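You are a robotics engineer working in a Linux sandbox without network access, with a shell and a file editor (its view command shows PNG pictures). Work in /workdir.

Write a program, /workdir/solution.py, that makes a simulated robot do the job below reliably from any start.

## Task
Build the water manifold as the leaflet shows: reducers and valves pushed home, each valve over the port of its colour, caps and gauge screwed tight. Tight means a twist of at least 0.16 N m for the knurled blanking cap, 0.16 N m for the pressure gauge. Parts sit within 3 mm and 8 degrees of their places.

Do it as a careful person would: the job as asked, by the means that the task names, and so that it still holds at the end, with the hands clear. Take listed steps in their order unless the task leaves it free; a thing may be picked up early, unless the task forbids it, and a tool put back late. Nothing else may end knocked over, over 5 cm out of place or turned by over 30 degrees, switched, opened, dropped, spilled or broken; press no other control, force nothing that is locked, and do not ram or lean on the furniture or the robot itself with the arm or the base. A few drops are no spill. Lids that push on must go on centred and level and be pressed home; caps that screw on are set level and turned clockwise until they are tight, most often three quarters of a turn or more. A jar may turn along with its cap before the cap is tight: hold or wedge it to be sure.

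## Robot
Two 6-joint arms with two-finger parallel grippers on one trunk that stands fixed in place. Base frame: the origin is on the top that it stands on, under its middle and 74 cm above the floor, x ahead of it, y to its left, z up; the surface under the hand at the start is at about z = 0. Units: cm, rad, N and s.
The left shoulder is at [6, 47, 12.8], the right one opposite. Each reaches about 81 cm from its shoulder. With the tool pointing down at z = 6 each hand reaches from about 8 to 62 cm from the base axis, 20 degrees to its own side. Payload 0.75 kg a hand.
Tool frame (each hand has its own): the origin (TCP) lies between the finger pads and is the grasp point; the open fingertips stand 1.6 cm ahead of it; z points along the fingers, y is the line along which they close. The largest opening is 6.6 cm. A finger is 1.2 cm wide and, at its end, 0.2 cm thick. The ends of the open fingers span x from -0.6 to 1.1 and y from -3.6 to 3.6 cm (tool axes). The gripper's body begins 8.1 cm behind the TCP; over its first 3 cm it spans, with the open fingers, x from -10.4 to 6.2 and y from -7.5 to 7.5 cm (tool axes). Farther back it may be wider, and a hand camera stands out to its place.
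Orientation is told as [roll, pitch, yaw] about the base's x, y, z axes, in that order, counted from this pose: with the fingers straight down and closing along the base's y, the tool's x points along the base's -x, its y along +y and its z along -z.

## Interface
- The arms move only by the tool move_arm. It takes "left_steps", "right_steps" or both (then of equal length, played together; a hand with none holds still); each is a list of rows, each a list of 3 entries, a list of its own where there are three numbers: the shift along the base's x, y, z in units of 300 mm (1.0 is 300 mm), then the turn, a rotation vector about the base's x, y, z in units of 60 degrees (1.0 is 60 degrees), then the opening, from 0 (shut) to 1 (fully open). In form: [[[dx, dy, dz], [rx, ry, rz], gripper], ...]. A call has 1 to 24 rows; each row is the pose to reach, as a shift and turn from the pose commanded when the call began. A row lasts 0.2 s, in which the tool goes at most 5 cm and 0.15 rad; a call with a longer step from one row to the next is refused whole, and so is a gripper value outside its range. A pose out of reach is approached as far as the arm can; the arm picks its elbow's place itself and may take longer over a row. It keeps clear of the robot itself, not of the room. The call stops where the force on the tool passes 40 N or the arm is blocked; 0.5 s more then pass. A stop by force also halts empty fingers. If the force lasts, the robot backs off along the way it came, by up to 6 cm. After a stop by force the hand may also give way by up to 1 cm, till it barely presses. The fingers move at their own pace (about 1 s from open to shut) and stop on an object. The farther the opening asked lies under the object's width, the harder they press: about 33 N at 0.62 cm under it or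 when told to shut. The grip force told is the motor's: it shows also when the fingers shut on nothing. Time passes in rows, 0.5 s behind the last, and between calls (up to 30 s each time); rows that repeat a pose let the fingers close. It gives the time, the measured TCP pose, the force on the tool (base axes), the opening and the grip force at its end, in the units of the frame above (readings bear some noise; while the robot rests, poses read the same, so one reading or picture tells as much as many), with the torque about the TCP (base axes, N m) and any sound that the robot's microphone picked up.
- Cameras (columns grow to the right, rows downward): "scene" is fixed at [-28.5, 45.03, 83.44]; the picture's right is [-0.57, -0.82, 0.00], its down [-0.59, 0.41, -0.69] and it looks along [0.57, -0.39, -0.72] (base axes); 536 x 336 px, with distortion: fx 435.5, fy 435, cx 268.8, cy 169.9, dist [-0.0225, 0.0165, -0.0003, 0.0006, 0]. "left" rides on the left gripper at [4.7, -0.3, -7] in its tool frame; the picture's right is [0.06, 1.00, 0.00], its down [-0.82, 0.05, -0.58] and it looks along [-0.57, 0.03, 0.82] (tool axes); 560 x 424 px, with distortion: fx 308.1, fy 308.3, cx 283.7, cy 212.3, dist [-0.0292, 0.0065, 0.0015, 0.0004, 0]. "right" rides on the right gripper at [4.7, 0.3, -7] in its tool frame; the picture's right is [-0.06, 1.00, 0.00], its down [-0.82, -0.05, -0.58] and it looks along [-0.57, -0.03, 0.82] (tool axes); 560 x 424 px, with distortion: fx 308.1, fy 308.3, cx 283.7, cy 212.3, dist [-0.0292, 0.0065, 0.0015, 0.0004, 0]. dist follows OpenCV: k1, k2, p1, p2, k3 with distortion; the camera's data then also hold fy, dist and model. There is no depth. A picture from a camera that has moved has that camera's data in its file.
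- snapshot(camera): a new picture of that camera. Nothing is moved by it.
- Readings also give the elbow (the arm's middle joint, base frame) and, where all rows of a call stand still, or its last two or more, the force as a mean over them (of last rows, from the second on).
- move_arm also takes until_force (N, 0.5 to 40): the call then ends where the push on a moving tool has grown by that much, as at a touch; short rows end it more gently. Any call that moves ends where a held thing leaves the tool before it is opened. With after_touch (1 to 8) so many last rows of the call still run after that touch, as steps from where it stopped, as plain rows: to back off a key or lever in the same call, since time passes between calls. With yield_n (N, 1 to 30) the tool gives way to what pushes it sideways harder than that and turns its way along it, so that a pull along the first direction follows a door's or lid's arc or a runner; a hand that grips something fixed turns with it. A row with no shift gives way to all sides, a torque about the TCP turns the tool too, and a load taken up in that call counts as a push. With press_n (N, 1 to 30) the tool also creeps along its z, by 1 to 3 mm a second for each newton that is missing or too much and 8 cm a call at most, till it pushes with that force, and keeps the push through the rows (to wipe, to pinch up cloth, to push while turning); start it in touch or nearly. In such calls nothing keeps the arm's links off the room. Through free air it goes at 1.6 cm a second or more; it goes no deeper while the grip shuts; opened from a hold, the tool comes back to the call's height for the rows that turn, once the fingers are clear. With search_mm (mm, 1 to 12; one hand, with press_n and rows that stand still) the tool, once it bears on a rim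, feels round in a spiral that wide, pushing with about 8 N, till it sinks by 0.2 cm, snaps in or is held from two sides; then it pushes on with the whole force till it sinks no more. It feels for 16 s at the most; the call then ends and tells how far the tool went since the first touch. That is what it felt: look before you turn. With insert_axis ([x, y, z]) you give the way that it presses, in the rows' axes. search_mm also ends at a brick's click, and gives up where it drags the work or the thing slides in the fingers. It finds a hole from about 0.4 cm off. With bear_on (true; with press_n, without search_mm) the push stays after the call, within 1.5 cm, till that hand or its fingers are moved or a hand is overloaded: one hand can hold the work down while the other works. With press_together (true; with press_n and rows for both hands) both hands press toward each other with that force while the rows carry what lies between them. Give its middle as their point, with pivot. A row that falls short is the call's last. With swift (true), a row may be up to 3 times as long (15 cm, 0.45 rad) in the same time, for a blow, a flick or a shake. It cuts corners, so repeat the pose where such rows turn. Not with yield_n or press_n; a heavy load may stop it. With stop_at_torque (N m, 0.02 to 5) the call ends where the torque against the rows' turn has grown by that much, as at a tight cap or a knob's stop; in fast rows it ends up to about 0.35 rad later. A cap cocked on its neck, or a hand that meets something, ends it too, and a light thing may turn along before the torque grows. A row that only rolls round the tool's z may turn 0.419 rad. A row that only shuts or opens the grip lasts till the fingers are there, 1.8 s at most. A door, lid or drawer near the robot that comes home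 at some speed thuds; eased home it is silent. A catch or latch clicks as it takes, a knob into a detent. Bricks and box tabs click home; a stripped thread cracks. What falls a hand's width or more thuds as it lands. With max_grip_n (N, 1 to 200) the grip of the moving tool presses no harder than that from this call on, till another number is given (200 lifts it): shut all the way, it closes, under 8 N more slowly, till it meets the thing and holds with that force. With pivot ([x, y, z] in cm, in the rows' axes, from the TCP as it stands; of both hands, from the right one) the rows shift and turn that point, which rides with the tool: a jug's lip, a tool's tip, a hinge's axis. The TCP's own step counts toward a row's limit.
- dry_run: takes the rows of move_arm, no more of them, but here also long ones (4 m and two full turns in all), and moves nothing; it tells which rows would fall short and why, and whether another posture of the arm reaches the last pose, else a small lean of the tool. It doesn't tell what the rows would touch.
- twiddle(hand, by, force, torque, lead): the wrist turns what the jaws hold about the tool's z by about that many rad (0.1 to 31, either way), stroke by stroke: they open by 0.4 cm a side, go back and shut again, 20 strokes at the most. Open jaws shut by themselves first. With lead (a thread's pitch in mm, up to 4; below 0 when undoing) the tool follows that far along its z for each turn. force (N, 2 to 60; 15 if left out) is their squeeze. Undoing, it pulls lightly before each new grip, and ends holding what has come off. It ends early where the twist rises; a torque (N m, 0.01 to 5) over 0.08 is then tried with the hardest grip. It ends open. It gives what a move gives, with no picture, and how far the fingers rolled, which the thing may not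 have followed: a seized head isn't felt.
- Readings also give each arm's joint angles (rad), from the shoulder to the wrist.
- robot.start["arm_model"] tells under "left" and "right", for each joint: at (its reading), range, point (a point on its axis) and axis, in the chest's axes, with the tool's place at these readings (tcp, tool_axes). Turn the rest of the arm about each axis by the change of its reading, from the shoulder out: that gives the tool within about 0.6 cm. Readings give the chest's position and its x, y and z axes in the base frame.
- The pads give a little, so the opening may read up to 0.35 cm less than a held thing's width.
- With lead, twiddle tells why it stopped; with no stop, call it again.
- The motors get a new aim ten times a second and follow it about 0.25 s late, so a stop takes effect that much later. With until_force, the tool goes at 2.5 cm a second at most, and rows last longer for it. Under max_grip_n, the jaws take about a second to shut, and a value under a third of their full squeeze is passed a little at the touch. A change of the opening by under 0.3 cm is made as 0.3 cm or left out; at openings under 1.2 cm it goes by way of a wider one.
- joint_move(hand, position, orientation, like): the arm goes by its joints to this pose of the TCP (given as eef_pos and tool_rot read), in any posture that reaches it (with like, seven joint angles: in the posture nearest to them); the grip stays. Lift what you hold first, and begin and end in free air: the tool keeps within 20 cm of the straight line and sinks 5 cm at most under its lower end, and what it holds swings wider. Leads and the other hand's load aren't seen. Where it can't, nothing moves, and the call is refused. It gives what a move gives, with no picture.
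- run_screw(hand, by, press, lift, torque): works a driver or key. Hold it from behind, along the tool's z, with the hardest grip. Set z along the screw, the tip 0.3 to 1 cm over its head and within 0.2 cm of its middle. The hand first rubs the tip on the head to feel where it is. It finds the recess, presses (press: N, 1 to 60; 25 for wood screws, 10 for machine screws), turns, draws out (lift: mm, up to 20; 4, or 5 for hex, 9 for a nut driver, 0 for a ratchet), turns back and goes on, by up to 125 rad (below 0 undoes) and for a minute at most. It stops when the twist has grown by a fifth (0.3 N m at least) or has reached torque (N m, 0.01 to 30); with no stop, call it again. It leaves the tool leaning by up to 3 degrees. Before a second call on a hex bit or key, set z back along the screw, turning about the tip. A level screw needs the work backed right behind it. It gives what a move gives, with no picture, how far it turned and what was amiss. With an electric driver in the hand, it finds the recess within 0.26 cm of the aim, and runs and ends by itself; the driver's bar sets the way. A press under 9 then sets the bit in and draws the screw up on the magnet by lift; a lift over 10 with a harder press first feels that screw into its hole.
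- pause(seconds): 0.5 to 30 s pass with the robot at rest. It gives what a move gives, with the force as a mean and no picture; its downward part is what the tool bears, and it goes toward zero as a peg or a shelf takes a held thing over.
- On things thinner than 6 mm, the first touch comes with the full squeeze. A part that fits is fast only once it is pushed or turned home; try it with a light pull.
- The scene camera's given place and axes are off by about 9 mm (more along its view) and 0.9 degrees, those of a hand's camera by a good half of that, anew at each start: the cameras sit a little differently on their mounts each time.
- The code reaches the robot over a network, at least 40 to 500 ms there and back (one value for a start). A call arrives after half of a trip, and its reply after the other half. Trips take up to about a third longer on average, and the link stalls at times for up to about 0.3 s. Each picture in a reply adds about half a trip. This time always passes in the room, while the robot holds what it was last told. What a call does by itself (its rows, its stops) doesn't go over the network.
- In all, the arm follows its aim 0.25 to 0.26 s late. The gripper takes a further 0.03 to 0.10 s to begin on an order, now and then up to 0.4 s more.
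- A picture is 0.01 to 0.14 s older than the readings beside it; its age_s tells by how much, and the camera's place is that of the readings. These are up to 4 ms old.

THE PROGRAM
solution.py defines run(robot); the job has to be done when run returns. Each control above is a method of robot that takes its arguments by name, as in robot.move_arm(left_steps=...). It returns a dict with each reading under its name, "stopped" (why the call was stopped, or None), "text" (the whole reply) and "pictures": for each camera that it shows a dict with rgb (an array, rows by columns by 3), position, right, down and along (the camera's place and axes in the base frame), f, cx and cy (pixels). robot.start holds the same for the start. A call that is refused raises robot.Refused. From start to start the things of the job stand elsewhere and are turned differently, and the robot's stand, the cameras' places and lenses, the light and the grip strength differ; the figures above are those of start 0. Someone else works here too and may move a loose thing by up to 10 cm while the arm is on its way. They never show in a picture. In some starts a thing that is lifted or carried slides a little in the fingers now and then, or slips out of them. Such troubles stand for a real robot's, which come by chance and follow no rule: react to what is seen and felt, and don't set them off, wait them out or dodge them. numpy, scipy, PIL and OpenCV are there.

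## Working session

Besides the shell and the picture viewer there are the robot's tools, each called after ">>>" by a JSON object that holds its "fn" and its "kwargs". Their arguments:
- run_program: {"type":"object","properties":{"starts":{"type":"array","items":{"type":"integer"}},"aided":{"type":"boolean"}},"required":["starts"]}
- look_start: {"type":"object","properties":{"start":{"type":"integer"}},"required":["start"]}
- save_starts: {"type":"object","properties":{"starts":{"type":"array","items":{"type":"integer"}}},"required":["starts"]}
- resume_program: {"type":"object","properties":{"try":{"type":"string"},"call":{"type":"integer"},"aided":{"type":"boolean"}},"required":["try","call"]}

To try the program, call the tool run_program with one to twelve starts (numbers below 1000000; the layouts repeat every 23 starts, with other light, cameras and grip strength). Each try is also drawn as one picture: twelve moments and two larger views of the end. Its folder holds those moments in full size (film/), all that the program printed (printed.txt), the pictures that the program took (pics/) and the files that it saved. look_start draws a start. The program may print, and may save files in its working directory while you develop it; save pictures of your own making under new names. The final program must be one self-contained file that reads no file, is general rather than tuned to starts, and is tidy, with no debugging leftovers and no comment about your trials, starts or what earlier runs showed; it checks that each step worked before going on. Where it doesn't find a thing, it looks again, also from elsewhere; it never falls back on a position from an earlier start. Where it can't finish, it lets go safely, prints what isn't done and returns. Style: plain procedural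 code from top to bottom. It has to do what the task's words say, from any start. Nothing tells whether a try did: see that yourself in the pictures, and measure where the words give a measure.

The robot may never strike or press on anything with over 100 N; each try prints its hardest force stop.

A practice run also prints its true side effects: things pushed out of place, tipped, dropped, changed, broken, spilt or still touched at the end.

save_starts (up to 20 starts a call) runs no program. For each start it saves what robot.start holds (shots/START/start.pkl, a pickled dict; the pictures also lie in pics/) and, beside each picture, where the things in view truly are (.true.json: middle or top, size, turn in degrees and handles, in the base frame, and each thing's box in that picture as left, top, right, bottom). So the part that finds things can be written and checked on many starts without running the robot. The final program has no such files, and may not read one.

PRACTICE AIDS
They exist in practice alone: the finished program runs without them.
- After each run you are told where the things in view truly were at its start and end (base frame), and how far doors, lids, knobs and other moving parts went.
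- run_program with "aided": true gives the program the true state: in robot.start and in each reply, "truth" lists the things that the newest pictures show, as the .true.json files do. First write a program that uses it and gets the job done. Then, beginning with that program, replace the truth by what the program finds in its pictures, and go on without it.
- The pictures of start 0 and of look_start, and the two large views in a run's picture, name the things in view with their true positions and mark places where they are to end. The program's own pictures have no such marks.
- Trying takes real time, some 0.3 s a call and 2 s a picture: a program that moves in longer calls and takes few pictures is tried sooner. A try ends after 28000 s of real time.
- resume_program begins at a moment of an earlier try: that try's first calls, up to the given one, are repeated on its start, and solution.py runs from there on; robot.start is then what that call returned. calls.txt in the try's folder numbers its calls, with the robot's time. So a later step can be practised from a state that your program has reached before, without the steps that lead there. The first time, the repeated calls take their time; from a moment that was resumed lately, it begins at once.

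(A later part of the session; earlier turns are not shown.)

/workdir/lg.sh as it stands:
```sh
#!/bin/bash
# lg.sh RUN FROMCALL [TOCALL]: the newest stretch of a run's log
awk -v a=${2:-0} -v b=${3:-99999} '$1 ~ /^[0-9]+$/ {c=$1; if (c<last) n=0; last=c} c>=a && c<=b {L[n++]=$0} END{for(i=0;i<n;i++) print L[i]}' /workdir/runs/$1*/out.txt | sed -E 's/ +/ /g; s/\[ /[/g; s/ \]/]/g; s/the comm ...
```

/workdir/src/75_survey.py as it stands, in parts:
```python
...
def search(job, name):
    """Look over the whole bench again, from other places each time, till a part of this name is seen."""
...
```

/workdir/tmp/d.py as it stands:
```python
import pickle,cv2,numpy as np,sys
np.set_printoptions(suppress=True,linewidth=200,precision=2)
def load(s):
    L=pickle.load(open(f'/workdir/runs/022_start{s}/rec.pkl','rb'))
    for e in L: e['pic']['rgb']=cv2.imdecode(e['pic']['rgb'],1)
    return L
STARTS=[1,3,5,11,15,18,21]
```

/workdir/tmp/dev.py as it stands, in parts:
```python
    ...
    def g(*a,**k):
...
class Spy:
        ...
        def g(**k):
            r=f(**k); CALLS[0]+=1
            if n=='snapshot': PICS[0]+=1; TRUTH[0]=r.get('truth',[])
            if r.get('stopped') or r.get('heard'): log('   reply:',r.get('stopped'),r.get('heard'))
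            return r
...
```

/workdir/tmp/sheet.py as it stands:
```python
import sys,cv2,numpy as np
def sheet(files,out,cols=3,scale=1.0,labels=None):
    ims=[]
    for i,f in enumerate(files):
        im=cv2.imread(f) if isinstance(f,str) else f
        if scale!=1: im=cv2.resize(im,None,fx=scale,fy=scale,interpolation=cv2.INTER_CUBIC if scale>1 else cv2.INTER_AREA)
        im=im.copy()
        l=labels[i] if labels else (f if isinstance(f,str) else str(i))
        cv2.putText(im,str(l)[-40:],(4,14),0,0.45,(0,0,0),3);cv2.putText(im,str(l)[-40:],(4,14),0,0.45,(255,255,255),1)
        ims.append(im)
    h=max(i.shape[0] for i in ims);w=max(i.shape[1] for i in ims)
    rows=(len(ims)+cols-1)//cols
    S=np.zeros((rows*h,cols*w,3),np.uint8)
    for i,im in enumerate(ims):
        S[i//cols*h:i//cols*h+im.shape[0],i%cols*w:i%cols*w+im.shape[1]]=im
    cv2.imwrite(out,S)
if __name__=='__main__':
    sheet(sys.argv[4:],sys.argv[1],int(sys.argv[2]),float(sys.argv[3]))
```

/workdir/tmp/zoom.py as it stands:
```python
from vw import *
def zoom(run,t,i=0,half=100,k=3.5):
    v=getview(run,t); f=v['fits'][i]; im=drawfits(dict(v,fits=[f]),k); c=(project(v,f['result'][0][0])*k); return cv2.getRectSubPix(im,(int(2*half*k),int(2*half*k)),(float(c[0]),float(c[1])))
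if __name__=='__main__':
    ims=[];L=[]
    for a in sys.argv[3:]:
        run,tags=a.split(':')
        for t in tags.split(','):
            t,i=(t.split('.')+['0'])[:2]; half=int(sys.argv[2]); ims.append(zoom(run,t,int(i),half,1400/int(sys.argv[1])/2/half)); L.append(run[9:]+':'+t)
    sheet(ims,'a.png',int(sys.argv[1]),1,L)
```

```bash
cd /workdir
for s in 0 1 2 3 4 5 6 7; do tail -1 runs/036_start$s/out.txt; done; grep -h -E "REL|lever_error -?[0-9]|locate.*capped" runs/036_start5/out.txt | sed -E 's/ +/ /g; s/\[ /[/g; s/ \]/]/g; s/tcp.*F /F /' | cut -c1-200
```

```text
1779 3448.9 end real 10643 pics 248
1334 1999.2 end real 5152 pics 231
1937 3350.4 end real 10334 pics 251
1636 2870.7 end real 9243 pics 183
1445 2707.2 end real 8214 pics 233
1577 2702.8 end real 8669 pics 196
1711 3289.2 end real 10642 pics 207
1218 2494.0 end real 8170 pics 151
 184 428.8 REL before F [-1 -5 0] tw 0.26 w 4.86 truth [([28.0, -5.0, 6.6], -49.0, 0)]
 196 441.7 REL after F [-3 -3 0] tw 0.66 w 4.86 truth [([28.0, -5.0, 6.6], -49.0, 0)]
 656 1295.1 REL before F [4 -7 1] tw 0.13 w 3.12 cap [28.0, 23.0, 15.7] valve [27.4, 23.1, 13.2] -100.0 tilt 1 rel -92.0
 694 1341.7 REL after F [5 -6 5] tw 0.06 w 3.12 cap [28.0, 23.0, 15.7] valve [27.3, 23.1, 13.2] -100.0 tilt 1 rel -140.0
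 706 1358.9 REL before F [0 -1 1] tw 0.21 w 3.12 cap [28.1, 23.0, 15.6] valve [27.4, 23.2, 13.2] -104.0 tilt 1 rel 147.0
 738 1397.5 REL after F [3 -3 0] tw 0.14 w 3.12 cap [28.0, 23.0, 15.6] valve [27.4, 23.4, 13.2] -120.0 tilt 1 rel 129.0
 744 1406.3 locate blue capped sure 0.68 at [28.63 22.68 13.16] moved [0.05 0. -0.04] [-0.4 0.8 1.4] tilt 0.9 yaw 175.2 | err [0.6 -0.67 -0.03] tilt 1 yaw -120.0
 744 1406.3 < lever_error -0.075
 756 1424.2 locate blue capped sure 0.70 at [28.64 22.67 13.14] moved [0.06 -0. -0.06] [-0.4 0.9 9.8] tilt 1.0 yaw -176.4 | err [0.62 -0.67 -0.05] tilt 1 yaw -116.0
 756 1424.2 < lever_error 0.071
 768 1441.9 REL before F [0 -1 1] tw 0.20 w 3.12 cap [28.1, 23.0, 15.6] valve [27.5, 23.4, 13.2] -122.0 tilt 1 rel 129.0
 795 1475.9 REL after F [7 -9 4] tw 0.22 w 3.12 cap [28.0, 23.1, 15.6] valve [27.6, 23.5, 13.2] -139.0 tilt 1 rel 129.0
 801 1483.9 locate blue capped sure 0.69 at [28.62 22.7 13.18] moved [0.04 0.02 -0.02] [-0.9 0.8 -4.4] tilt 1.2 yaw 169.3 | err [0.4 -0.69 -0.01] tilt 1 yaw -139.0
 801 1483.9 < lever_error -0.178
 813 1501.3 locate blue capped sure 0.70 at [28.58 22.74 13.13] moved [-0.01 0.06 -0.07] [-1. 1.6 -9.5] tilt 1.9 yaw 164.2 | err [0.47 -0.59 -0.06] tilt 1 yaw -130.0
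 813 1501.3 < lever_error -0.266
 824 1518.2 REL before F [4 -4 3] tw 0.21 w 3.12 cap [28.1, 23.0, 15.6] valve [27.6, 23.5, 13.2] -135.0 tilt 1 rel 129.0
 860 1562.3 REL after F [9 -10 -1] tw 0.21 w 3.12 cap [28.0, 23.1, 15.7] valve [27.8, 23.7, 13.3] -163.0 tilt 1 rel 128.0
 866 1570.5 locate blue capped sure 0.65 at [28.61 22.71 13.21] moved [0.03 0.04 0.01] [-1.3 0.8 0.3] tilt 1.5 yaw 174.1 | err [0.18 -0.92 -0.08] tilt 1 yaw -163.0
 866 1570.5 < lever_error -0.094
 881 1591.8 locate blue capped sure 0.72 at [28.64 22.71 13.13] moved [0.05 0.04 -0.07] [-1.7 0.5 -2.7] tilt 1.7 yaw 171.0 | err [0.21 -0.89 -0.17] tilt 1 yaw -158.0
 881 1591.8 < lever_error -0.148
 894 1610.6 REL before F [0 0 -1] tw 0.19 w 3.12 cap [28.0, 23.1, 15.7] valve [27.8, 23.7, 13.3] -164.0 tilt 1 rel 129.0
 925 1648.8 REL after F [8 -8 1] tw 0.18 w 3.12 cap [28.0, 23.1, 15.7] valve [28.0, 23.7, 13.3] 176.0 tilt 1 rel 128.0
 931 1656.6 locate blue capped sure 0.76 at [28.56 22.74 13.17] moved [-0.02 0.06 -0.03] [-1.6 1.4 -2.1] tilt 2.2 yaw 171.7 | err [-0.07 -0.87 -0.12] tilt 1 yaw 175.0
 931 1656.6 < lever_error -0.136
 944 1676.1 locate blue capped sure 0.71 at [28.54 22.75 13.23] moved [-0.04 0.08 0.03] [-1.9 1.1 -0.7] tilt 2.2 yaw 173.0 | err [-0.09 -0.87 0.04] tilt 2 yaw -177.0
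 944 1676.1 < lever_error -0.113
 953 1691.4 REL before F [0 -2 1] tw 0.18 w 3.12 cap [28.1, 23.1, 15.6] valve [28.1, 23.7, 13.2] 176.0 tilt 2 rel 129.0
 976 1719.0 REL after F [6 -8 1] tw 0.18 w 3.12 cap [28.0, 23.1, 15.6] valve [28.1, 23.7, 13.2] 168.0 tilt 1 rel 129.0
 982 1726.4 locate blue capped sure 0.70 at [28.54 22.71 13.2] moved [-0.04 0.04 0.] [-1.1 0.9 -2.2] tilt 1.4 yaw 171.6 | err [-0.19 -0.9 0.01] tilt 1 yaw 168.0
 982 1726.4 < lever_error -0.138
 995 1746.5 locate blue capped sure 0.77 at [28.52 22.72 13.15] moved [-0.06 0.04 -0.05] [-0.6 1.2 -1.7] tilt 1.3 yaw 172.1 | err [-0.1 -0.9 -0.04] tilt 1 yaw 176.0
 995 1746.5 < lever_error -0.129
1006 1763.2 REL before F [0 1 2] tw 0.19 w 3.12 cap [28.0, 23.0, 15.6] valve [28.1, 23.7, 13.2] 170.0 tilt 1 rel 128.0
1035 1797.6 REL after F [7 -8 0] tw 0.16 w 3.12 cap [28.1, 23.1, 15.7] valve [28.3, 23.6, 13.2] 154.0 tilt 1 rel 129.0
1041 1806.1 locate blue capped sure 0.76 at [28.62 22.7 13.17] moved [0.04 0.02 -0.03] [-0.7 1.3 -3.6] tilt 1.5 yaw 170.1 | err [-0.3 -0.8 -0.02] tilt 1 yaw 154.0
1041 1806.1 < lever_error -0.163
1055 1825.6 locate blue capped sure 0.68 at [28.64 22.72 13.15] moved [0.06 0.04 -0.05] [-1. 1.1 3.6] tilt 1.5 yaw 177.3 | err [-0.19 -0.96 -0.04] tilt 1 yaw 163.0
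1055 1825.6 < lever_error -0.038
1105 1943.1 REL before F [0 -1 1] tw 0.13 w 3.12 cap [27.9, 16.0, 15.7] valve [27.3, 16.1, 13.3] -101.0 tilt 1 rel -27.0
1139 1983.9 REL after F [2 -3 7] tw 0.19 w 3.12 cap [28.0, 16.0, 15.7] valve [27.4, 16.4, 13.3] -120.0 tilt 1 rel -42.0
1145 1993.1 locate green capped sure 0.76 at [28.49 15.72 13.18] moved [-0.05 0.07 -0.02] [-1.1 1.2 -24.7] tilt 1.6 yaw 149.0 | err [0.55 -0.36 -0.12] tilt 1 yaw -120.0
1145 1993.1 < lever_error -0.532
1159 2013.6 locate green capped sure 0.79 at [28.49 15.71 13.15] moved [-0.05 0.06 -0.05] [-0.9 1.5 -2.1] tilt 1.7 yaw 171.7 | err [0.56 -0.2 -0.14] tilt 1 yaw -90.0
1159 2013.6 < lever_error -0.136
1173 2035.6 locate green capped sure 0.76 at [28.44 15.74 13.21] moved [-0.09 0.09 0.01] [-0.9 0.9 -1.6] tilt 1.3 yaw 172.2 | err [0.52 -0.08 -0.08] tilt 1 yaw -82.0
1173 2035.6 < lever_error -0.127
1182 2050.0 REL before F [0 0 1] tw 0.16 w 3.12 cap [28.1, 16.0, 15.6] valve [27.4, 16.0, 13.2] -89.0 tilt 1 rel -42.0
1207 2080.8 REL after F [9 -12 0] tw 0.21 w 3.12 cap [28.0, 16.1, 15.7] valve [27.3, 16.1, 13.2] -98.0 tilt 1 rel -44.0
1213 2088.4 locate green capped sure 0.77 at [28.5 15.74 13.15] moved [-0.04 0.09 -0.05] [-1.6 1.4 -2.1] tilt 2.1 yaw 171.7 | err [0.58 -0.27 -0.04] tilt 1 yaw -98.0
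1213 2088.4 < lever_error -0.137
1226 2109.1 locate green capped sure 0.83 at [28.46 15.73 13.18] moved [-0.08 0.08 -0.02] [-1.3 1.2 5.1] tilt 1.7 yaw 178.8 | err [0.53 -0.26 -0.01] tilt 1 yaw -90.0
1226 2109.1 < lever_error -0.012
1278 2228.9 REL before F [2 -6 3] tw 0.15 w 3.12 cap [28.0, 9.0, 15.7] valve [27.3, 9.2, 13.3] -105.0 tilt 1 rel -162.0
1318 2277.1 REL after F [4 -8 0] tw 0.11 w 3.12 cap [28.0, 9.1, 15.7] valve [27.5, 9.5, 13.2] -132.0 tilt 2 rel -180.0
1329 2289.3 REL before F [1 -4 2] tw 0.14 w 3.12 cap [28.0, 9.1, 15.7] valve [27.6, 9.6, 13.2] -139.0 tilt 2 rel -180.0
1360 2327.2 REL after F [5 -12 2] tw 0.16 w 3.12 cap [28.0, 9.1, 15.7] valve [27.8, 9.7, 13.2] -163.0 tilt 1 rel 179.0
1366 2336.7 locate yellow capped sure 0.73 at [28.53 8.76 13.12] moved [0.1 0.05 -0.08] [-0.9 0.3 5.5] tilt 0.9 yaw 179.3 | err [0.1 -0.94 -0.08] tilt 1 yaw -163.0
1366 2336.7 < lever_error -0.004
1449 2526.6 REL before F [-1 1 0] tw 0.18 w 3.12 cap [28.1, 1.9, 15.7] valve [27.4, 2.0, 13.3] -94.0 tilt 2 rel -41.0
1477 2560.4 REL after F [7 -17 9] tw 0.12 w 3.12 cap [28.1, 2.0, 15.7] valve [27.4, 2.2, 13.3] -107.0 tilt 2 rel -49.0
1483 2569.0 locate red capped sure 0.70 at [28.46 1.69 13.25] moved [0.1 0.07 0.05] [-0.3 1.6 -11.3] tilt 1.6 yaw 162.5 | err [0.46 -0.32 -0.03] tilt 1 yaw -107.0
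1483 2569.0 < lever_error -0.297
1500 2593.2 locate red capped sure 0.72 at [28.41 1.65 13.24] moved [0.05 0.04 0.04] [-0. 0.6 -2.7] tilt 0.6 yaw 171.1 | err [0.49 -0.25 -0.05] tilt 1 yaw -90.0
1500 2593.2 < lever_error -0.147
1514 2613.5 locate red capped sure 0.73 at [28.38 1.68 13.29] moved [0.02 0.07 0.09] [0.1 0.7 15.3] tilt 0.7 yaw -170.9 | err [0.46 -0.32 -0.01] tilt 0 yaw -82.0
1514 2613.5 < lever_error 0.167
1523 2627.5 REL before F [-3 4 0] tw 0.16 w 3.12 cap [28.1, 2.0, 15.7] valve [27.4, 2.0, 13.3] -88.0 tilt 1 rel -49.0
1554 2665.4 REL after F [7 -17 7] tw 0.16 w 3.12 cap [28.1, 2.0, 15.7] valve [27.4, 2.2, 13.3] -107.0 tilt 1 rel -52.0
1560 2674.0 locate red capped sure 0.67 at [28.47 1.68 13.22] moved [0.11 0.06 0.02] [-0.4 1.1 -12.1] tilt 1.2 yaw 161.6 | err [0.47 -0.32 -0.07] tilt 1 yaw -108.0
1560 2674.0 < lever_error -0.312
1575 2696.8 locate red capped sure 0.66 at [28.42 1.7 13.28] moved [0.06 0.09 0.08] [-0.6 0.8 7.] tilt 1.0 yaw -179.2 | err [0.49 -0.31 -0.02] tilt 1 yaw -90.0
1575 2696.8 < lever_error 0.022
```

```bash
cd /workdir/tmp && cat off.py && python zoom.py 4 90 036_start5:0744,0801,0866,1041,1145,1159,1173,1366,1500,1514,1575 036_start3:$(grep -m1 'locate blue capped' ../runs/036_start3/out.txt | awk '{print $1}')
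```

```text
from d import *
import glob,time
from sheet import sheet
for f in sorted(glob.glob('/workdir/src/*.py')): exec(compile(open(f).read(),f,'exec'))
class Fake:
    def snapshot(s,camera): return dict(pictures={camera:s.pic})
def newjob(): return dict({h:dict(offset=np.zeros(6),mount=np.zeros(6),gain=np.ones(3),grip=1.) for h in SIDE},robot=Fake(),mounted=[])
def views_of(job,L):
    V=[]
    for e in L:
        job['reply']=e['r']; job['robot'].pic=e['pic']; V.append((look if 'seat' in job[e['h']] else take_picture)(job,e['h']))
    return V
def img(v): return np.clip(v['rgb'][:,:,::-1],0,255).astype(np.uint8).copy()
def ready(s):
    L=load(s); job=newjob(); job.update(pickle.load(open('/workdir/tmp/cal.pkl','rb'))[s]); return L,job,views_of(job,L)
def dots(im,uv,col=(255,0,255),k=1,r=20):
    for u in uv: cv2.circle(im,tuple(int(t) for t in ((np.clip(u,-999,2000)+.5)*k-.5)*16),r,col,-1,16,4)
    return im
def tkind(t):
    n=t['name']; return 'reducer' if 'reducer' in n else 'valve' if 'valve' in n else 'cap' if 'blanking' in n else 'gauge' if 'gauge' in n else None
def tpose(t):
    k=tkind(t); c=np.array(t['centre']); y=np.radians(t['yaw'])
    if k=='valve': return resting_pose(k,c-.63*turn_z(y)[:,0],y-np.pi/2)
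    return resting_pose(k,c,y)
def target(e,v):
    p,R=v['tool']; return min([t for t in e['truth'] if tkind(t)],key=lambda t:np.linalg.norm(t['centre']-(p+9.5*R[:,2])))
def crop(v,kind,pose,k=3,half=60):
    P,T,vis=part_outline(kind,*pose,v); im=dots(cv2.resize(img(v),None,fx=k,fy=k,interpolation=cv2.INTER_CUBIC),project(v,P[vis]),k=k)
    c=(project(v,pose[0])*k).astype(int); return cv2.getRectSubPix(im,(int(2*half*k),int(2*half*k)),(float(c[0]),float(c[1])))
def tname(t): k=tkind(t); return t['name'].split()[0] if k=='valve' else k
def truths(L):
    T={}
    for e in L:
        for t in e['truth']:
            if tkind(t): T[t['name'],tuple(np.round(t['centre']))]=t
    return list(T.values())
def mapimg(m):
    C=dict(blue=(255,60,0),green=(0,200,0),red=(0,0,255),copper=(0,110,220),gold=(0,230,230),white=(255,255,255),wood=(70,90,110))
    im=sum(np.nan_to_num(m[k])[...,None]*np.array(c) for k,c in C.items()); im[np.isnan(m['wood'])]=(90,0,90); return np.clip(im,0,255).astype(np.uint8)[::-1,::-1].copy()
def rigid(A,B):
    a,b=A[:,:2]-A[:,:2].mean(0),B[:,:2]-B[:,:2].mean(0); t=np.arctan2(np.sum(a[:,0]*b[:,1]-a[:,1]*b[:,0]),np.sum(a*b)); R=turn_z(t); return R,(B.mean(0)-R@A.mean(0))*[1,1,0]
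def boxdraw(im,boxes,cell=.25):
    g=level_grid(BENCH,cell,0)
    for z,col in((.5,(255,0,255)),(15,(255,255,0))):
        P=np.c_[(g+z*UP).reshape(-1,3),np.zeros(g.size//3)]; m=np.zeros(len(P),bool)
        for c,hf,ax,r in boxes: m|=np.linalg.norm(np.maximum(abs((P[:,:3]-c)@ax)-hf,0),axis=1)<=r
        cv2.drawContours(im,cv2.findContours(m.reshape(g.shape[:2])[::-1,::-1].astype(np.uint8).copy(),cv2.RETR_LIST,cv2.CHAIN_APPROX_NONE)[0],-1,col,1)
    return im
```

View /workdir/tmp/a.png

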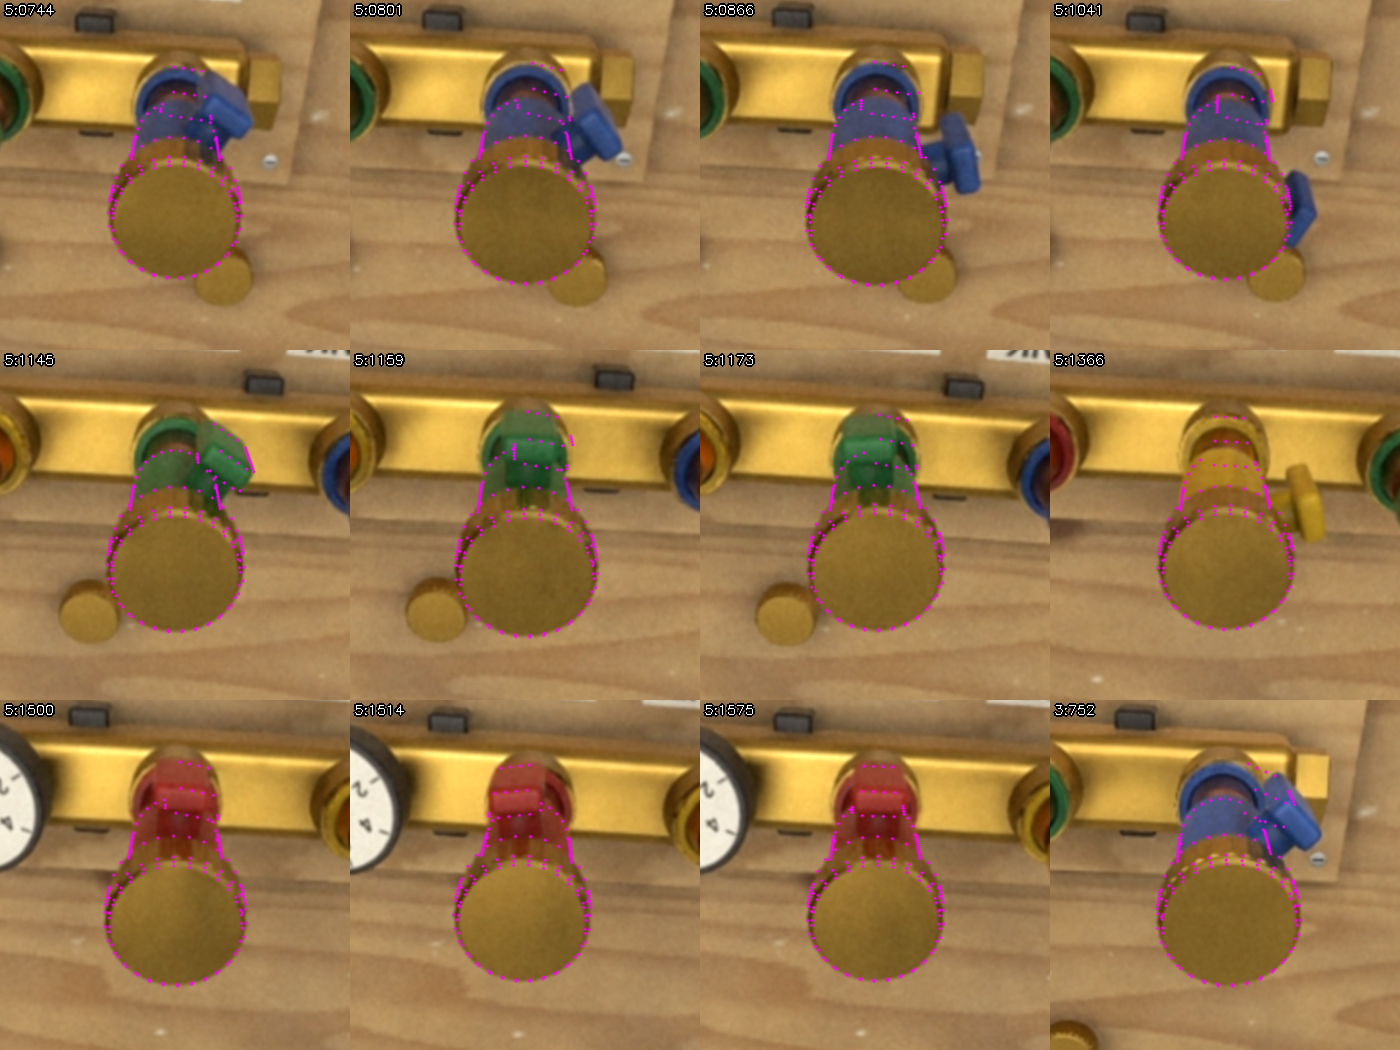

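```bash
cd /workdir && cat > g.sh <<'EOF'
#!/bin/bash
# g.sh RUNGLOB PATTERN: compact grep of logs
for d in /workdir/runs/$1; do echo "== ${d##*/}"; grep -h -E "$2" $d/out.txt | sed -E 's/ +/ /g; s/\[ /[/g; s/ \]/]/g; s/the commanded pose is.*one//; s/\(the readings[^)]*\)//' | sed -E "${3:-s/^//}" | cut -c1-${W:-200}; done
EOF
chmod +x g.sh; cat runs/036_start*/out.txt | grep "reply:" | sed -E 's/.*reply: //; s/row [0-9]+/row/; s/(left|right) hand//; s/; the commanded.*one//; s/[0-9.]+ cm/x cm/g' | cut -c1-150 | sort | uniq -c | sort -rn; ./g.sh '036*' 'REL.*truth' 's/tcp.*F /F /' | grep -v ==
```

```text
     88 stopped in row (): the torque grew by the amount asked
     51 None snap
     17 stopped in row (): it sank and bears again, or is held from two sides
      7 stopped in row (): the force on the tool passed its limit at 43 N (the readings are from after the stop)
      7 stopped in row (): the force on the tool passed its limit at 42 N (the readings are from after the stop)
      5 stopped in row (): the force on the tool passed its limit at 40 N (the readings are from after the stop)
      4 stopped in row (): the force on the tool passed its limit at 44 N (the readings are from after the stop)
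      3 stopped in row (): the force on the tool passed its limit at 46 N (the readings are from after the stop)
      3 stopped in row (): the force on the tool passed its limit at 43 N (the readings are from after the stop) snap
      2 stopped in row (): the held thing left the tool
      2 stopped in row (): the force on the tool passed its limit at 45 N (the readings are from after the stop)
      2 stopped in row (): the force on the tool passed its limit at 41 N (the readings are from after the stop)
      1 stopped in row (): the force on the tool passed its limit at 48 N (the readings are from after the stop)
      1 stopped in row (): the force on the tool passed its limit at 42 N (the readings are from after the stop) snap
      1 stopped in row (): the force on the tool passed its limit at 40 N (the readings are from after the stop) snap
      1 stopped in row (): the arm was blocked
      1 None thud, thud
      1 None pop
 158 414.4 REL before F [-4 -4 -1] tw 0.16 w 4.83 truth [([28.0, -15.0, 6.7], -131.0, 0)]
 188 455.1 REL after F [-2 -3 0] tw 0.12 w 4.86 truth [([28.0, -15.0, 6.7], -180.0, 0)]
 202 485.1 REL before F [2 0 1] tw 0.27 w 4.83 truth [([28.0, -15.0, 6.6], -102.0, 0)]
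 212 498.5 REL after F [0 2 0] tw 0.38 w 4.86 truth [([28.0, -15.0, 6.6], -104.0, 0)]
 176 438.9 REL before F [0 1 0] tw 0.37 w 4.84 truth [([28.0, -15.0, 6.6], -136.0, 0)]
 188 451.7 REL after F [-4 -7 1] tw 0.29 w 4.81 truth [([28.0, -15.0, 6.6], -138.0, 0)]
 126 318.1 REL before F [2 4 1] tw 0.15 w 4.79 truth [([28.0, -15.0, 6.7], -156.0, 0)]
 156 352.9 REL after F [-2 -2 2] tw -0.02 w 4.83 truth [([28.0, -15.0, 6.7], 155.0, 0)]
 171 384.1 REL before F [5 7 3] tw 0.41 w 4.79 truth [([28.0, -15.0, 6.6], -131.0, 0)]
 180 394.9 REL after F [-3 -3 0] tw 0.34 w 4.87 truth [([28.0, -15.0, 6.6], -133.0, 0)]
 157 406.7 REL before F [-2 -6 1] tw 0.14 w 4.83 truth [([28.0, -15.0, 6.8], 20.0, 0)]
 193 450.1 REL after F [1 0 -1] tw 0.07 w 4.81 truth [([28.0, -15.0, 6.8], -28.0, 0)]
 217 498.1 REL before F [-1 -3 0] tw 0.18 w 4.83 truth [([28.0, -15.0, 6.6], -98.0, 0)]
 229 511.4 REL after F [3 2 0] tw 0.29 w 4.83 truth [([28.0, -15.0, 6.6], -109.0, 0)]
 137 336.6 REL before F [1 3 2] tw 0.14 w 4.82 truth [([28.0, -5.0, 7.0], -106.0, 0)]
 169 375.8 REL after F [1 3 -1] tw 0.13 w 4.82 truth [([28.0, -5.0, 7.0], -153.0, 0)]
 211 478.7 REL before F [-1 -4 0] tw 0.19 w 4.82 truth [([28.0, -5.0, 6.6], -152.0, 0)]
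 221 489.3 REL after F [-1 -2 0] tw 0.27 w 4.82 truth [([28.0, -5.0, 6.6], -154.0, 0)]
 184 428.8 REL before F [-1 -5 0] tw 0.26 w 4.86 truth [([28.0, -5.0, 6.6], -49.0, 0)]
 196 441.7 REL after F [-3 -3 0] tw 0.66 w 4.86 truth [([28.0, -5.0, 6.6], -49.0, 0)]
 172 459.9 REL before F [2 0 2] tw 0.31 w 4.81 truth [([28.0, -15.0, 6.6], -136.0, 0)]
 181 471.4 REL after F [0 -1 0] tw 0.37 w 4.81 truth [([28.0, -15.0, 6.6], -138.0, 0)]
 158 425.9 REL before F [0 -3 0] tw 0.33 w 4.80 truth [([28.0, -15.0, 6.6], -149.0, 0)]
 169 440.4 REL after F [1 -1 1] tw 0.32 w 4.88 truth [([28.0, -15.0, 6.6], -151.0, 0)]
```

```bash
cd /workdir && python - <<'EOF'
import re,glob
for d in sorted(glob.glob('runs/036_start*')):
    L=open(d+'/out.txt').read().split('\n'); out=[]; cur=None
    for l in L:
        m=re.search(r'> mount (\w+) (\w+)',l)
        if m: cur=[m.group(1)[:3]+':'+m.group(2)[:1]]; out.append(cur) if m.group(1) not in('cap','gauge') else None
        m=re.search(r'press (\w+) (\d+) (\d+)( search_mm)?.*tcp \[ *\S+ +\S+ +([\d.]+) *\].*F \[ *\S+ +\S+ +(-?\d+)\].*w [\d.]+ (.*)',l)
        if m and cur: cur.append('%s%s/z%s/F%s%s'%('S' if m.group(4) else '',m.group(2),m.group(5)[:5],m.group(6),'*'+re.sub('[^a-z]','',m.group(7))[:9] if m.group(7).strip() else ''))
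    print(d)
    for o in out: print('  ',' '.join(o)[:170])
EOF
```

```text
runs/036_start0
   red:b 15/z11.4/F17*snap
   red:g S8/z11.6/F0 15/z11.58/F19 25/z11.01/F27 30/z10.78/F-1*snap
   red:y 15/z11.5/F20*snap
   red:r 15/z11.85/F17 25/z11.23/F27 30/z10.79/F34*snap
   blu:b S8/z16.39/F2 15/z16.32/F20 25/z16.25/F31 30/z15.84/F0*snap
   gre:g S8/z16.42/F1 15/z16.36/F18 25/z16.36/F31 30/z16.31/F37 28/z18.14/F36 28/z17.95/F35 28/z18.01/F36
   gre:g 28/z18.1/F37 28/z18.06/F32 28/z18.02/F33
   gre:g 28/z17.89/F31 28/z17.96/F32 28/z17.93/F36
   gre:g 28/z17.81/F36 28/z17.81/F33 28/z17.84/F33
   gre:g 28/z17.77/F35 28/z17.75/F35 28/z17.56/F34*snap
   yel:y S8/z16.22/F7 15/z16.24/F19 25/z16.24/F30 30/z16.19/F35 28/z17.85/F36 28/z17.8/F36 28/z17.59/F36*snap
   red:r S8/z16.32/F-4 15/z16.26/F20 25/z15.8/F30*snap
runs/036_start1
   red:b
   red:b
   red:b
   red:b
   red:b
   red:b
runs/036_start2
   red:b 15/z11.47/F16 25/z10.83/F28 30/z10.68/F1*snap
   red:g 15/z11.71/F17 25/z10.92/F27*snap
   red:y S8/z11.11/F4 15/z11.1/F20 25/z10.79/F29*snap
   red:r 15/z10.97/F18*snap
   blu:b S8/z16.96/F1 S8/z16.16/F1 15/z15.92/F20 25/z15.47/F30*snap
   gre:g 15/z16.07/F20 25/z15.62/F30*snap
   yel:y S8/z16.29/F1 15/z16.32/F19 25/z16.26/F30 30/z16.19/F34 28/z17.65/F36*snap
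   red:r 15/z16.22/F20 25/z15.56/F31*snap
runs/036_start3
   red:b 15/z11.47/F16*snap
   red:g 15/z11.71/F20 25/z10.9/F26 30/z10.68/F34*snap
   red:y 15/z11.38/F20 25/z10.79/F30*snap
   red:r 15/z11.22/F18 25/z10.8/F27*snap
   blu:b 15/z16.29/F11 25/z15.61/F28*snap
   gre:g 15/z16.31/F19 25/z15.71/F28*snap
   yel:y S8/z16.8/F5 S8/z16.21/F6 15/z16.09/F20 25/z15.94/F30 30/z15.46/F36*snap
   red:r 15/z16.36/F19 25/z15.94/F29*snap
runs/036_start4
   red:b 15/z11.18/F17 25/z10.73/F30*snap
   red:g 15/z11.65/F16*snap
   red:y 15/z11.25/F17 25/z10.79/F28*snap
   red:r 15/z11.44/F19 25/z10.8/F28*snap
   blu:b 15/z16.26/F18 25/z16.12/F30 30/z15.72/F36*snap
   gre:g S8/z16.24/F1 15/z16.2/F20 25/z16.06/F28 30/z16.13/F32 28/z18.12/F35 28/z18.06/F32 28/z18.04/F35
   gre:g 28/z18.05/F35 28/z17.65/F35*snap
   yel:y S8/z16.79/F1 15/z16.22/F20 25/z16.06/F30 30/z16./F35 28/z17.98/F31 28/z17.97/F31 28/z18.05/F31
   yel:y 28/z17.98/F32 28/z17.87/F31 28/z17.83/F33
   yel:y 28/z17.87/F32 28/z17.81/F32 28/z17.81/F31
   yel:y 28/z17.74/F29*snap
   red:r 15/z16.65/F18 25/z16.18/F30 30/z15.72/F36*snap
runs/036_start5
   red:b 15/z11.52/F15*snap
   red:g S8/z12.83/F0 15/z11.37/F18*snap
   red:y S8/z11.58/F0 15/z11.5/F17 25/z10.95/F27 30/z10.81/F34*snap
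   red:r 15/z11.6/F19 25/z10.84/F28 30/z10.73/F34*snap
   blu:b 15/z16.21/F19 25/z15.67/F30*snap
   gre:g 15/z16.19/F21 25/z15.75/F31*snap
   yel:y 15/z16.26/F20 25/z15.74/F29*snap
   red:r 15/z16.64/F14 25/z16./F26 30/z15.55/F38*snap
runs/036_start6
   red:b 15/z11.5/F17 25/z10.82/F30 30/z10.77/F33*snap
   red:g 15/z11.42/F18 25/z10.75/F29*snap
   red:y 15/z11.14/F17 25/z10.73/F30*snap
   red:r 15/z11.2/F20*snap
   blu:b
   blu:b S8/z16.41/F5 15/z16.32/F20 25/z15.89/F32*snap
   gre:g S8/z16.25/F7 15/z16.1/F19 25/z15.79/F28*snap
   yel:y 15/z16.17/F18 25/z15.96/F32 30/z16.03/F37 28/z17.76/F33
   red:r 15/z16.55/F17 25/z15.89/F29*snap
runs/036_start7
   red:b 15/z11.51/F17 25/z10.88/F28 30/z10.8/F2*snap
   red:g 15/z11.45/F19*snap
   red:y 15/z11.15/F20 25/z10.66/F31*snap
   red:r 15/z11.19/F18*snap
   blu:b 15/z16.28/F20 25/z15.7/F35*snap
   gre:g 15/z16.23/F19 25/z16.06/F32 30/z15.73/F37*snap
   yel:y 15/z16.42/F18 25/z15.76/F31*snap
   red:r 15/z15.95/F16*snap
```

```bash
cd /workdir && cat > tmp/zt.py <<'EOF'
import pickle,glob,sys
for d in sorted(glob.glob('/workdir/runs/'+sys.argv[1])):
    H={}
    for f in sorted(glob.glob(d+'/views/*.pkl')):
        k=pickle.load(open(f,'rb'))
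        for t in k['truth']:
            if 'valve' in t['name'] and 12.5<t['centre'][2]<14.6 and t['tilt']<20:
                h=H.setdefault(t['name'][:3],[]); z=t['centre'][2]
                if not h or h[-1][1]!=z: h.append((int(f[-8:-4]),z,t['tilt']))
    print(d[-10:]); 
    for n,h in H.items(): print('  ',n,' '.join('%d:%.1f/%d'%x for x in h))
EOF
python tmp/zt.py '036*'; ./g.sh '036_start7' '> mount|REL|pop|limit|blocked' 's/tcp.*F /F /' | tail -32
```

```text
036_start0
   blu 479:13.3/2
   gre 527:13.8/2 551:13.7/2 645:13.6/2 720:13.5/2 797:13.4/2 873:13.3/2
   yel 924:13.9/2 939:13.7/2 951:13.6/2 964:13.3/2 1357:13.4/1 1476:13.3/2
   red 1032:13.2/2
036_start1
036_start2
   blu 457:13.2/0 731:13.3/1
   gre 499:13.2/1 839:13.5/1
   yel 541:13.9/1 554:13.2/0 941:13.3/2 1012:13.2/1 1211:13.3/1 1334:13.2/1 1346:13.3/2
   red 627:13.2/2
036_start3
   blu 451:13.2/0
   gre 495:13.2/1 1040:13.4/2
   yel 553:13.2/2 1161:13.3/2 1174:13.2/1
   red 614:13.2/1 1621:13.3/1
036_start4
   blu 516:13.3/2 1080:13.4/2 1092:13.3/1
   gre 561:13.7/2 646:13.6/1 657:13.2/2
   yel 701:13.7/2 717:13.6/1 795:13.5/2 869:13.4/2 942:13.3/1 1329:13.2/1
   red 987:13.2/1 1443:13.4/1
036_start5
   blu 480:13.2/0 866:13.3/1 944:13.2/2
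   gre 525:13.2/0 1145:13.3/1 1213:13.2/1
   yel 568:13.2/1
   red 611:13.2/1 1483:13.3/1
036_start6
   blu 504:13.2/2 791:13.3/1
   gre 571:13.2/1 912:13.4/1
   yel 619:13.7/2 636:13.2/2
   red 696:13.2/0
036_start7
   blu 420:13.2/1 651:13.3/1 667:13.2/1
   gre 469:13.3/2
   yel 507:13.2/2 921:13.5/1 936:13.4/2 982:13.5/1
   red 571:13.3/2 1216:14.0/4
 158 425.9 REL before F [0 -3 0] tw 0.33 w 4.80 truth [([28.0, -15.0, 6.6], -149.0, 0)]
 169 440.4 REL after F [1 -1 1] tw 0.32 w 4.88 truth [([28.0, -15.0, 6.6], -151.0, 0)]
 175 449.9 > mount reducer blue
 213 523.3 reply: stopped in row 5 (left hand): the force on the tool passed its limit at 43 N ;  snap
 213 525.1 press left 30 9 -> STOP:stopped in row 5 (left hand): the force on the tool passed its limit at 43 N (the readings [1] F [-1 -2 2] tw -0.05 w 1.36 snap
 219 532.6 > mount reducer green
 279 655.5 > mount reducer yellow
 318 735.8 > mount reducer red
 367 832.5 > mount blue blue
 420 933.6 > mount green green
 469 1039.5 > mount yellow yellow
 507 1116.2 > mount red red
 571 1250.4 > mount cap blue
 623 1381.0 REL before F [2 -4 3] tw 0.20 w 3.12 cap [28.0, 13.1, 15.7] valve [27.3, 13.1, 13.3] -98.0 tilt 1 rel 6.0
 645 1411.7 REL after F [7 -13 5] tw 0.17 w 3.12 cap [28.1, 13.1, 15.7] valve [27.4, 13.2, 13.3] -106.0 tilt 1 rel -1.0
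 667 1446.5 > mount cap green
 727 1586.3 REL before F [-1 1 1] tw 0.20 w 3.12 cap [28.1, 6.0, 15.7] valve [27.4, 6.1, 13.3] -101.0 tilt 1 rel 152.0
 767 1643.1 REL after F [4 -6 -4] tw 0.12 w 3.12 cap [28.0, 6.1, 15.7] valve [27.5, 6.5, 13.3] -130.0 tilt 1 rel 135.0
 779 1659.2 REL before F [-1 -1 0] tw 0.18 w 3.12 cap [28.0, 6.1, 15.7] valve [27.5, 6.5, 13.3] -136.0 tilt 1 rel 136.0
 803 1693.5 REL after F [9 -16 0] tw 0.19 w 3.12 cap [28.0, 6.2, 15.7] valve [27.6, 6.6, 13.3] -145.0 tilt 2 rel 135.0
 837 1751.4 > mount cap yellow
 891 1892.5 REL before F [4 10 6] tw 0.12 w 3.12 cap [28.0, -0.9, 15.9] valve [27.4, -0.7, 13.5] -109.0 tilt 1 rel -50.0
 915 1925.8 REL after F [2 2 2] tw 0.03 w 3.10 cap [27.9, -0.9, 15.9] valve [27.4, -0.6, 13.5] -118.0 tilt 2 rel -60.0
 946 1983.9 REL before F [3 5 3] tw 0.12 w 3.12 cap [28.0, -1.0, 15.9] valve [27.4, -0.9, 13.5] -99.0 tilt 1 rel -61.0
 976 2027.0 REL after F [10 19 0] tw 0.09 w 3.12 cap [27.9, -1.0, 15.9] valve [27.4, -0.7, 13.5] -120.0 tilt 1 rel -66.0
 982 2036.0 > mount cap red
1052 2224.0 REL before F [-4 -8 0] tw 0.15 w 3.12 cap [27.9, -8.0, 15.9] valve [28.6, -8.1, 13.4] 81.0 tilt 1 rel 161.0
1092 2281.9 REL after F [8 12 2] tw 0.14 w 3.12 cap [27.9, -8.0, 15.9] valve [28.4, -8.5, 13.5] 49.0 tilt 1 rel 146.0
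1106 2307.5 REL before F [-3 -6 0] tw 0.14 w 3.08 cap [27.9, -8.1, 16.0] valve [27.3, -7.8, 13.5] -115.0 tilt 2 rel 147.0
1146 2363.4 REL after F [8 12 0] tw 0.14 w 3.10 cap [27.9, -8.0, 16.1] valve [27.6, -7.4, 13.7] -153.0 tilt 2 rel 144.0
1177 2430.6 REL before F [-3 -6 -5] tw 0.07 w 3.08 cap [27.9, -8.0, 16.5] valve [27.3, -8.3, 14.1] -61.0 tilt 1 rel 144.0
1210 2478.6 REL after F [5 9 2] tw 0.13 w 3.12 cap [27.6, -8.0, 16.5] valve [27.1, -8.0, 14.0] -91.0 tilt 5 rel 144.0
```

```bash
cd /workdir && ls runs/036_start1/pics | wc -l; W=190 ./lg.sh 036_start1 0 330 | grep -v -E "settle|roll|steady|push_aside|take_hold| grip " | cut -c1-190 | head -70
```

```text
468
 0 0.0 > first_survey 
 36 60.3 calibrate (view,view,view,view) -> 0.807 [0] 
 36 60.3 stock [28.29 -1.1 -0.01] 14 red(42,-36)0.93 gre(44,-24)0.90 gau(36,18)0.81 cap(33,43)0.79 red(35,35)0.78 blu(43,-9)0.76 yel(20,-5)0.75 cap(33,28)0.74 red(46,15)0.74 cap(19,-47)0.73 
 36 60.3 left [0.86 0.58 -0.68 -1.49 -1.25 -2.96] [0.13 -0.13 -0.61] [0.54 -0.25 -0.48]
 36 60.3 right [0.41 0.21 -0.24 -3.26 0.55 3.37] [-0. 0.67 -0.38] [-0.18 0.14 -0.01]
 68 158.9 calibrate (view,view,view,view) -> 0.816 [0] 
 68 158.9 stock [28.17 -1.25 -0.01] 14 red(42,-36)0.92 gre(43,-24)0.88 gau(36,18)0.82 cap(33,43)0.80 blu(43,-9)0.78 red(35,35)0.77 yel(20,-5)0.75 red(46,15)0.75 cap(33,28)0.75 red(8,31)0.74 
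 68 158.9 left [1.17 0.55 -0.67 -1.65 -1.36 -2.9] [0.1 -0.08 -0.6] [0.63 -0.2 -0.37]
 68 158.9 right [0.4 0.7 -0.67 -3.11 1.09 3.68] [0.02 0.62 -0.32] [-0.29 0.03 -0.1]
 68 158.9 > clear_the_way 
 68 158.9 choose_grasp (yellow[19.8 -5.2 1.4]) {} True -> (right,yellow[19.8 -5.2 1.4],True) [0] 
 68 158.9 > pick right yellow[19.8 -5.2 1.4] True
 71 195.2 locate yellow sure 0.85 at [19.94 -5.26 1.37] moved [-0.04 0.15 0.02] [0.9 -0.1 3.3] tilt 89.9 yaw -34.3 | err [0.05 -0.11 -0.06] tilt 90 yaw -34.0
 74 200.5 locate yellow sure 0.81 at [19.95 -5.28 1.42] moved [0.01 0.01 0.05] [1.4 0. -0.3] tilt 89.9 yaw -34.6 | err [0.06 -0.13 0.] tilt 90 yaw -34.0
 79 209.3 locate yellow sure 0.77 at [20.12 -5.1 9.64] moved [0.06 -0.05 -0.17] [0.1 10.8 -0.1] tilt 90.5 yaw -33.6 | err [0.15 -0.15 0.12] tilt 90 yaw -48.0
 79 209.3 < pick True
 79 209.3 > put_down right (right,left)
 79 209.3 free_place right yellow[19.9 -5.3 1.4] ([0.36 -0.05 0.93],) 6.600 (right,left) ((([0. 0. -10.],[200. 200. 10.1],,0.000),([0. 0. 0.],[0. 0. 90.],,2.600),([0. 0. 2.],[0. 0. 3.],,4.60
 81 216.7 locate yellow sure 0.84 at [7.12 -26.26 10.83] moved [0.03 0. -0.05] [-0.3 -3.1 -0.2] tilt 89.4 yaw 55.6 | err [-0.14 0.04 0.28] tilt 90 yaw 58.0
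 83 222.6 > withdraw right 6.600 9.000
 86 227.6 choose_grasp () {} True -> None [0] 
 86 227.6 > mount gauge stud
 86 227.6 > fetch gauge stud
 86 227.6 choose_grasp (gauge[35.6 18.2 1.6]) (right) False -> None [0] 
 86 227.6 choose_grasp (gauge[35.6 18.2 1.6]) {} True -> (left,gauge[35.6 18.2 1.6],True) [0] 
 86 227.6 > pick left gauge[35.6 18.2 1.6] True
 91 245.9 locate gauge sure 0.93 at [35.52 18.14 1.63] moved [-0.08 -0.06 0.03] [0. 0. 0.] tilt 0.0 yaw -0.0 | err [0.42 -0.36 0.03] tilt 0 yaw 22.0
 94 250.5 locate gauge sure 0.69 at [35.57 18.2 1.65] moved [0.05 0.06 0.02] [0. 0. 0.] tilt 0.0 yaw -0.0 | err [0.47 -0.3 0.05] tilt 0 yaw 22.0
 100 259.4 locate gauge sure 0.73 at [35.64 18.16 9.62] moved [-0.05 0.01 0.01] [-0.4 0.2 0.] tilt 0.3 yaw 0.2 | err [0.44 -0.24 0.02] tilt 0 yaw 22.0
 100 259.4 < pick True
 100 259.4 > put_down left (right)
 100 259.4 free_place left gauge[35.5 18.1 1.6] ([-0.05 0.01 1.37],) 6.600 (right) ((([0. 0. -10.],[200. 200. 10.1],,0.000),([0. 0. 0.],[0. 0. 90.],,2.600),([0. 0. 2.],[0. 0. 3.],,4.600),([6
 102 263.8 locate gauge sure 0.69 at [13.98 -0.29 10.51] moved [-0. -0. 0.] [0. -0. 0.] tilt 0.4 yaw 29.5 | err [0.18 0.01 0.01] tilt 0 yaw 51.0
 107 271.3 > withdraw left 6.600 9.000
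 110 276.2 choose_grasp (gauge[14. 0. 1.6]) (right) False -> (right,gauge[14. 0. 1.6],False) [0] 
 110 276.2 > pick right gauge[14. 0. 1.6] False
 114 285.7 locate gauge sure 0.91 at [13.9 -0.44 1.65] moved [-0.1 -0.04 0.05] [0. 0. 0.] tilt 0.0 yaw 0.0 | err [0.1 -0.14 0.05] tilt 0 yaw 48.0
 117 289.9 locate gauge sure 0.67 at [13.96 -0.46 1.69] moved [0.05 -0.02 0.04] [0. 0. 0.] tilt 0.0 yaw 0.0 | err [0.16 -0.16 0.09] tilt 0 yaw 48.0
 122 297.6 locate gauge sure 0.67 at [14.16 -0.45 9.83] moved [-0.13 -0.04 -0.34] [-0.7 0. 0.] tilt 0.5 yaw -0.3 | err [0.26 -0.15 0.13] tilt 0 yaw 48.0
 122 297.6 < pick True
 122 297.6 < fetch right
 122 297.6 > set_on right stud
 122 297.6 > enter right stud
 124 301.0 locate gauge sure 0.72 at [27.25 -18.13 15.06] moved [0. 0. -0.01] [-0. -0.1 -0.] tilt 0.7 yaw -45.7 | err [0.15 -0.33 0.16] tilt 0 yaw 2.0
 124 301.0 mouth stud [28.09 -15.24 6.42] [0.09 0.01 0.22]
 129 314.9 nudge [28.2 -15.19 8.42] tcp [28.17 -15.21 8.33] z [-0.01 -0.] q5 -2.76 F [1 2 5] tw 0.01 w 4.86 
 129 314.9 < enter [28.09 -15.24 6.42]
 130 316.5 press right 5 5 -> ok [1] tcp [28.26 -15.19 8.25] z [-0.01 -0.] q5 -2.76 F [-1 0 7] tw -0.01 w 4.86 
 130 316.5 < set_on gauge[28.1 -15.2 6.6]
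 130 316.5 > screw_tight right gauge[28.1 -15.2 6.6]
 173 434.6 reply: stopped in row 4 (right hand): the torque grew by the amount asked; 
 176 438.9 REL before tcp [28.11 -15.23 7.84] z [0.01 0.01] q5 0.32 F [0 1 0] tw 0.37 w 4.84 truth [([28.0, -15.0, 6.6], -136.0, 0)]
 176 438.9 > tighten right gauge[28.1 -15.2 6.6]
 187 451.7 < tighten True
 188 451.7 REL after tcp [28.09 -15.29 7.95] z [0.01 0.] q5 -0.32 F [-4 -7 1] tw 0.29 w 4.81 truth [([28.0, -15.0, 6.6], -138.0, 0)]
 191 456.0 > check_in_place right gauge[28.1 -15.2 6.6]
 194 460.1 locate gauge sure 0.85 at [28.12 -15.29 6.72] moved [0.03 -0.05 0.12] [0.2 0. -0.] tilt 0.2 yaw 179.3 | err [0.12 -0.29 0.12] tilt 0 yaw -138.0
 194 460.1 > mount reducer blue
 194 460.1 > fetch reducer blue
 194 460.1 choose_grasp (reducer[45.4 14.8 1.1],reducer[35.4 34.8 1.1],reducer[8. 31.2 1.1],reducer[4.6 20.2 1.1]) (right) False -> None [0] 
 194 460.1 choose_grasp (reducer[45.4 14.8 1.1],reducer[35.4 34.8 1.1],reducer[8. 31.2 1.1],reducer[4.6 20.2 1.1]) {} True -> (left,reducer[8. 31.2 1.1],True) [0] 
 194 460.1 > pick left reducer[8. 31.2 1.1] True
 198 469.4 locate reducer sure 0.88 at [7.97 31.36 1.1] moved [0.48 0.12 -0.] [0. -0. 1.4] tilt 90.0 yaw -73.6 | err [0.57 0.06 -0.] tilt 90 yaw -163.0
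 201 473.9 locate reducer sure 0.84 at [8. 31.41 1.14] moved [-0.04 -0.04 0.04] [-0. 0. 0.1] tilt 90.0 yaw -73.5 | err [0.6 0.11 0.04] tilt 90 yaw -163.0
 208 481.3 > withdraw left 3.800 9.000
 210 485.0 < pick False
 210 485.0 choose_grasp (reducer[8. 31.4 1.1],reducer[45.4 14.8 1.1],reducer[35.4 34.8 1.1],reducer[4.6 20.2 1.1]) (right) False -> None [0] 
 210 485.0 choose_grasp (reducer[8. 31.4 1.1],reducer[45.4 14.8 1.1],reducer[35.4 34.8 1.1],reducer[4.6 20.2 1.1]) {} True -> (left,reducer[8. 31.4 1.1],True) [0] 
 210 485.0 > pick left reducer[8. 31.4 1.1] True
 213 488.5 locate reducer sure 0.84 at [7.97 31.38 1.1] moved [0.43 0.07 -0.] [-0. 0. 1.4] tilt 90.0 yaw -73.6 | err [0.57 0.08 -0.] tilt 90 yaw -163.0
```

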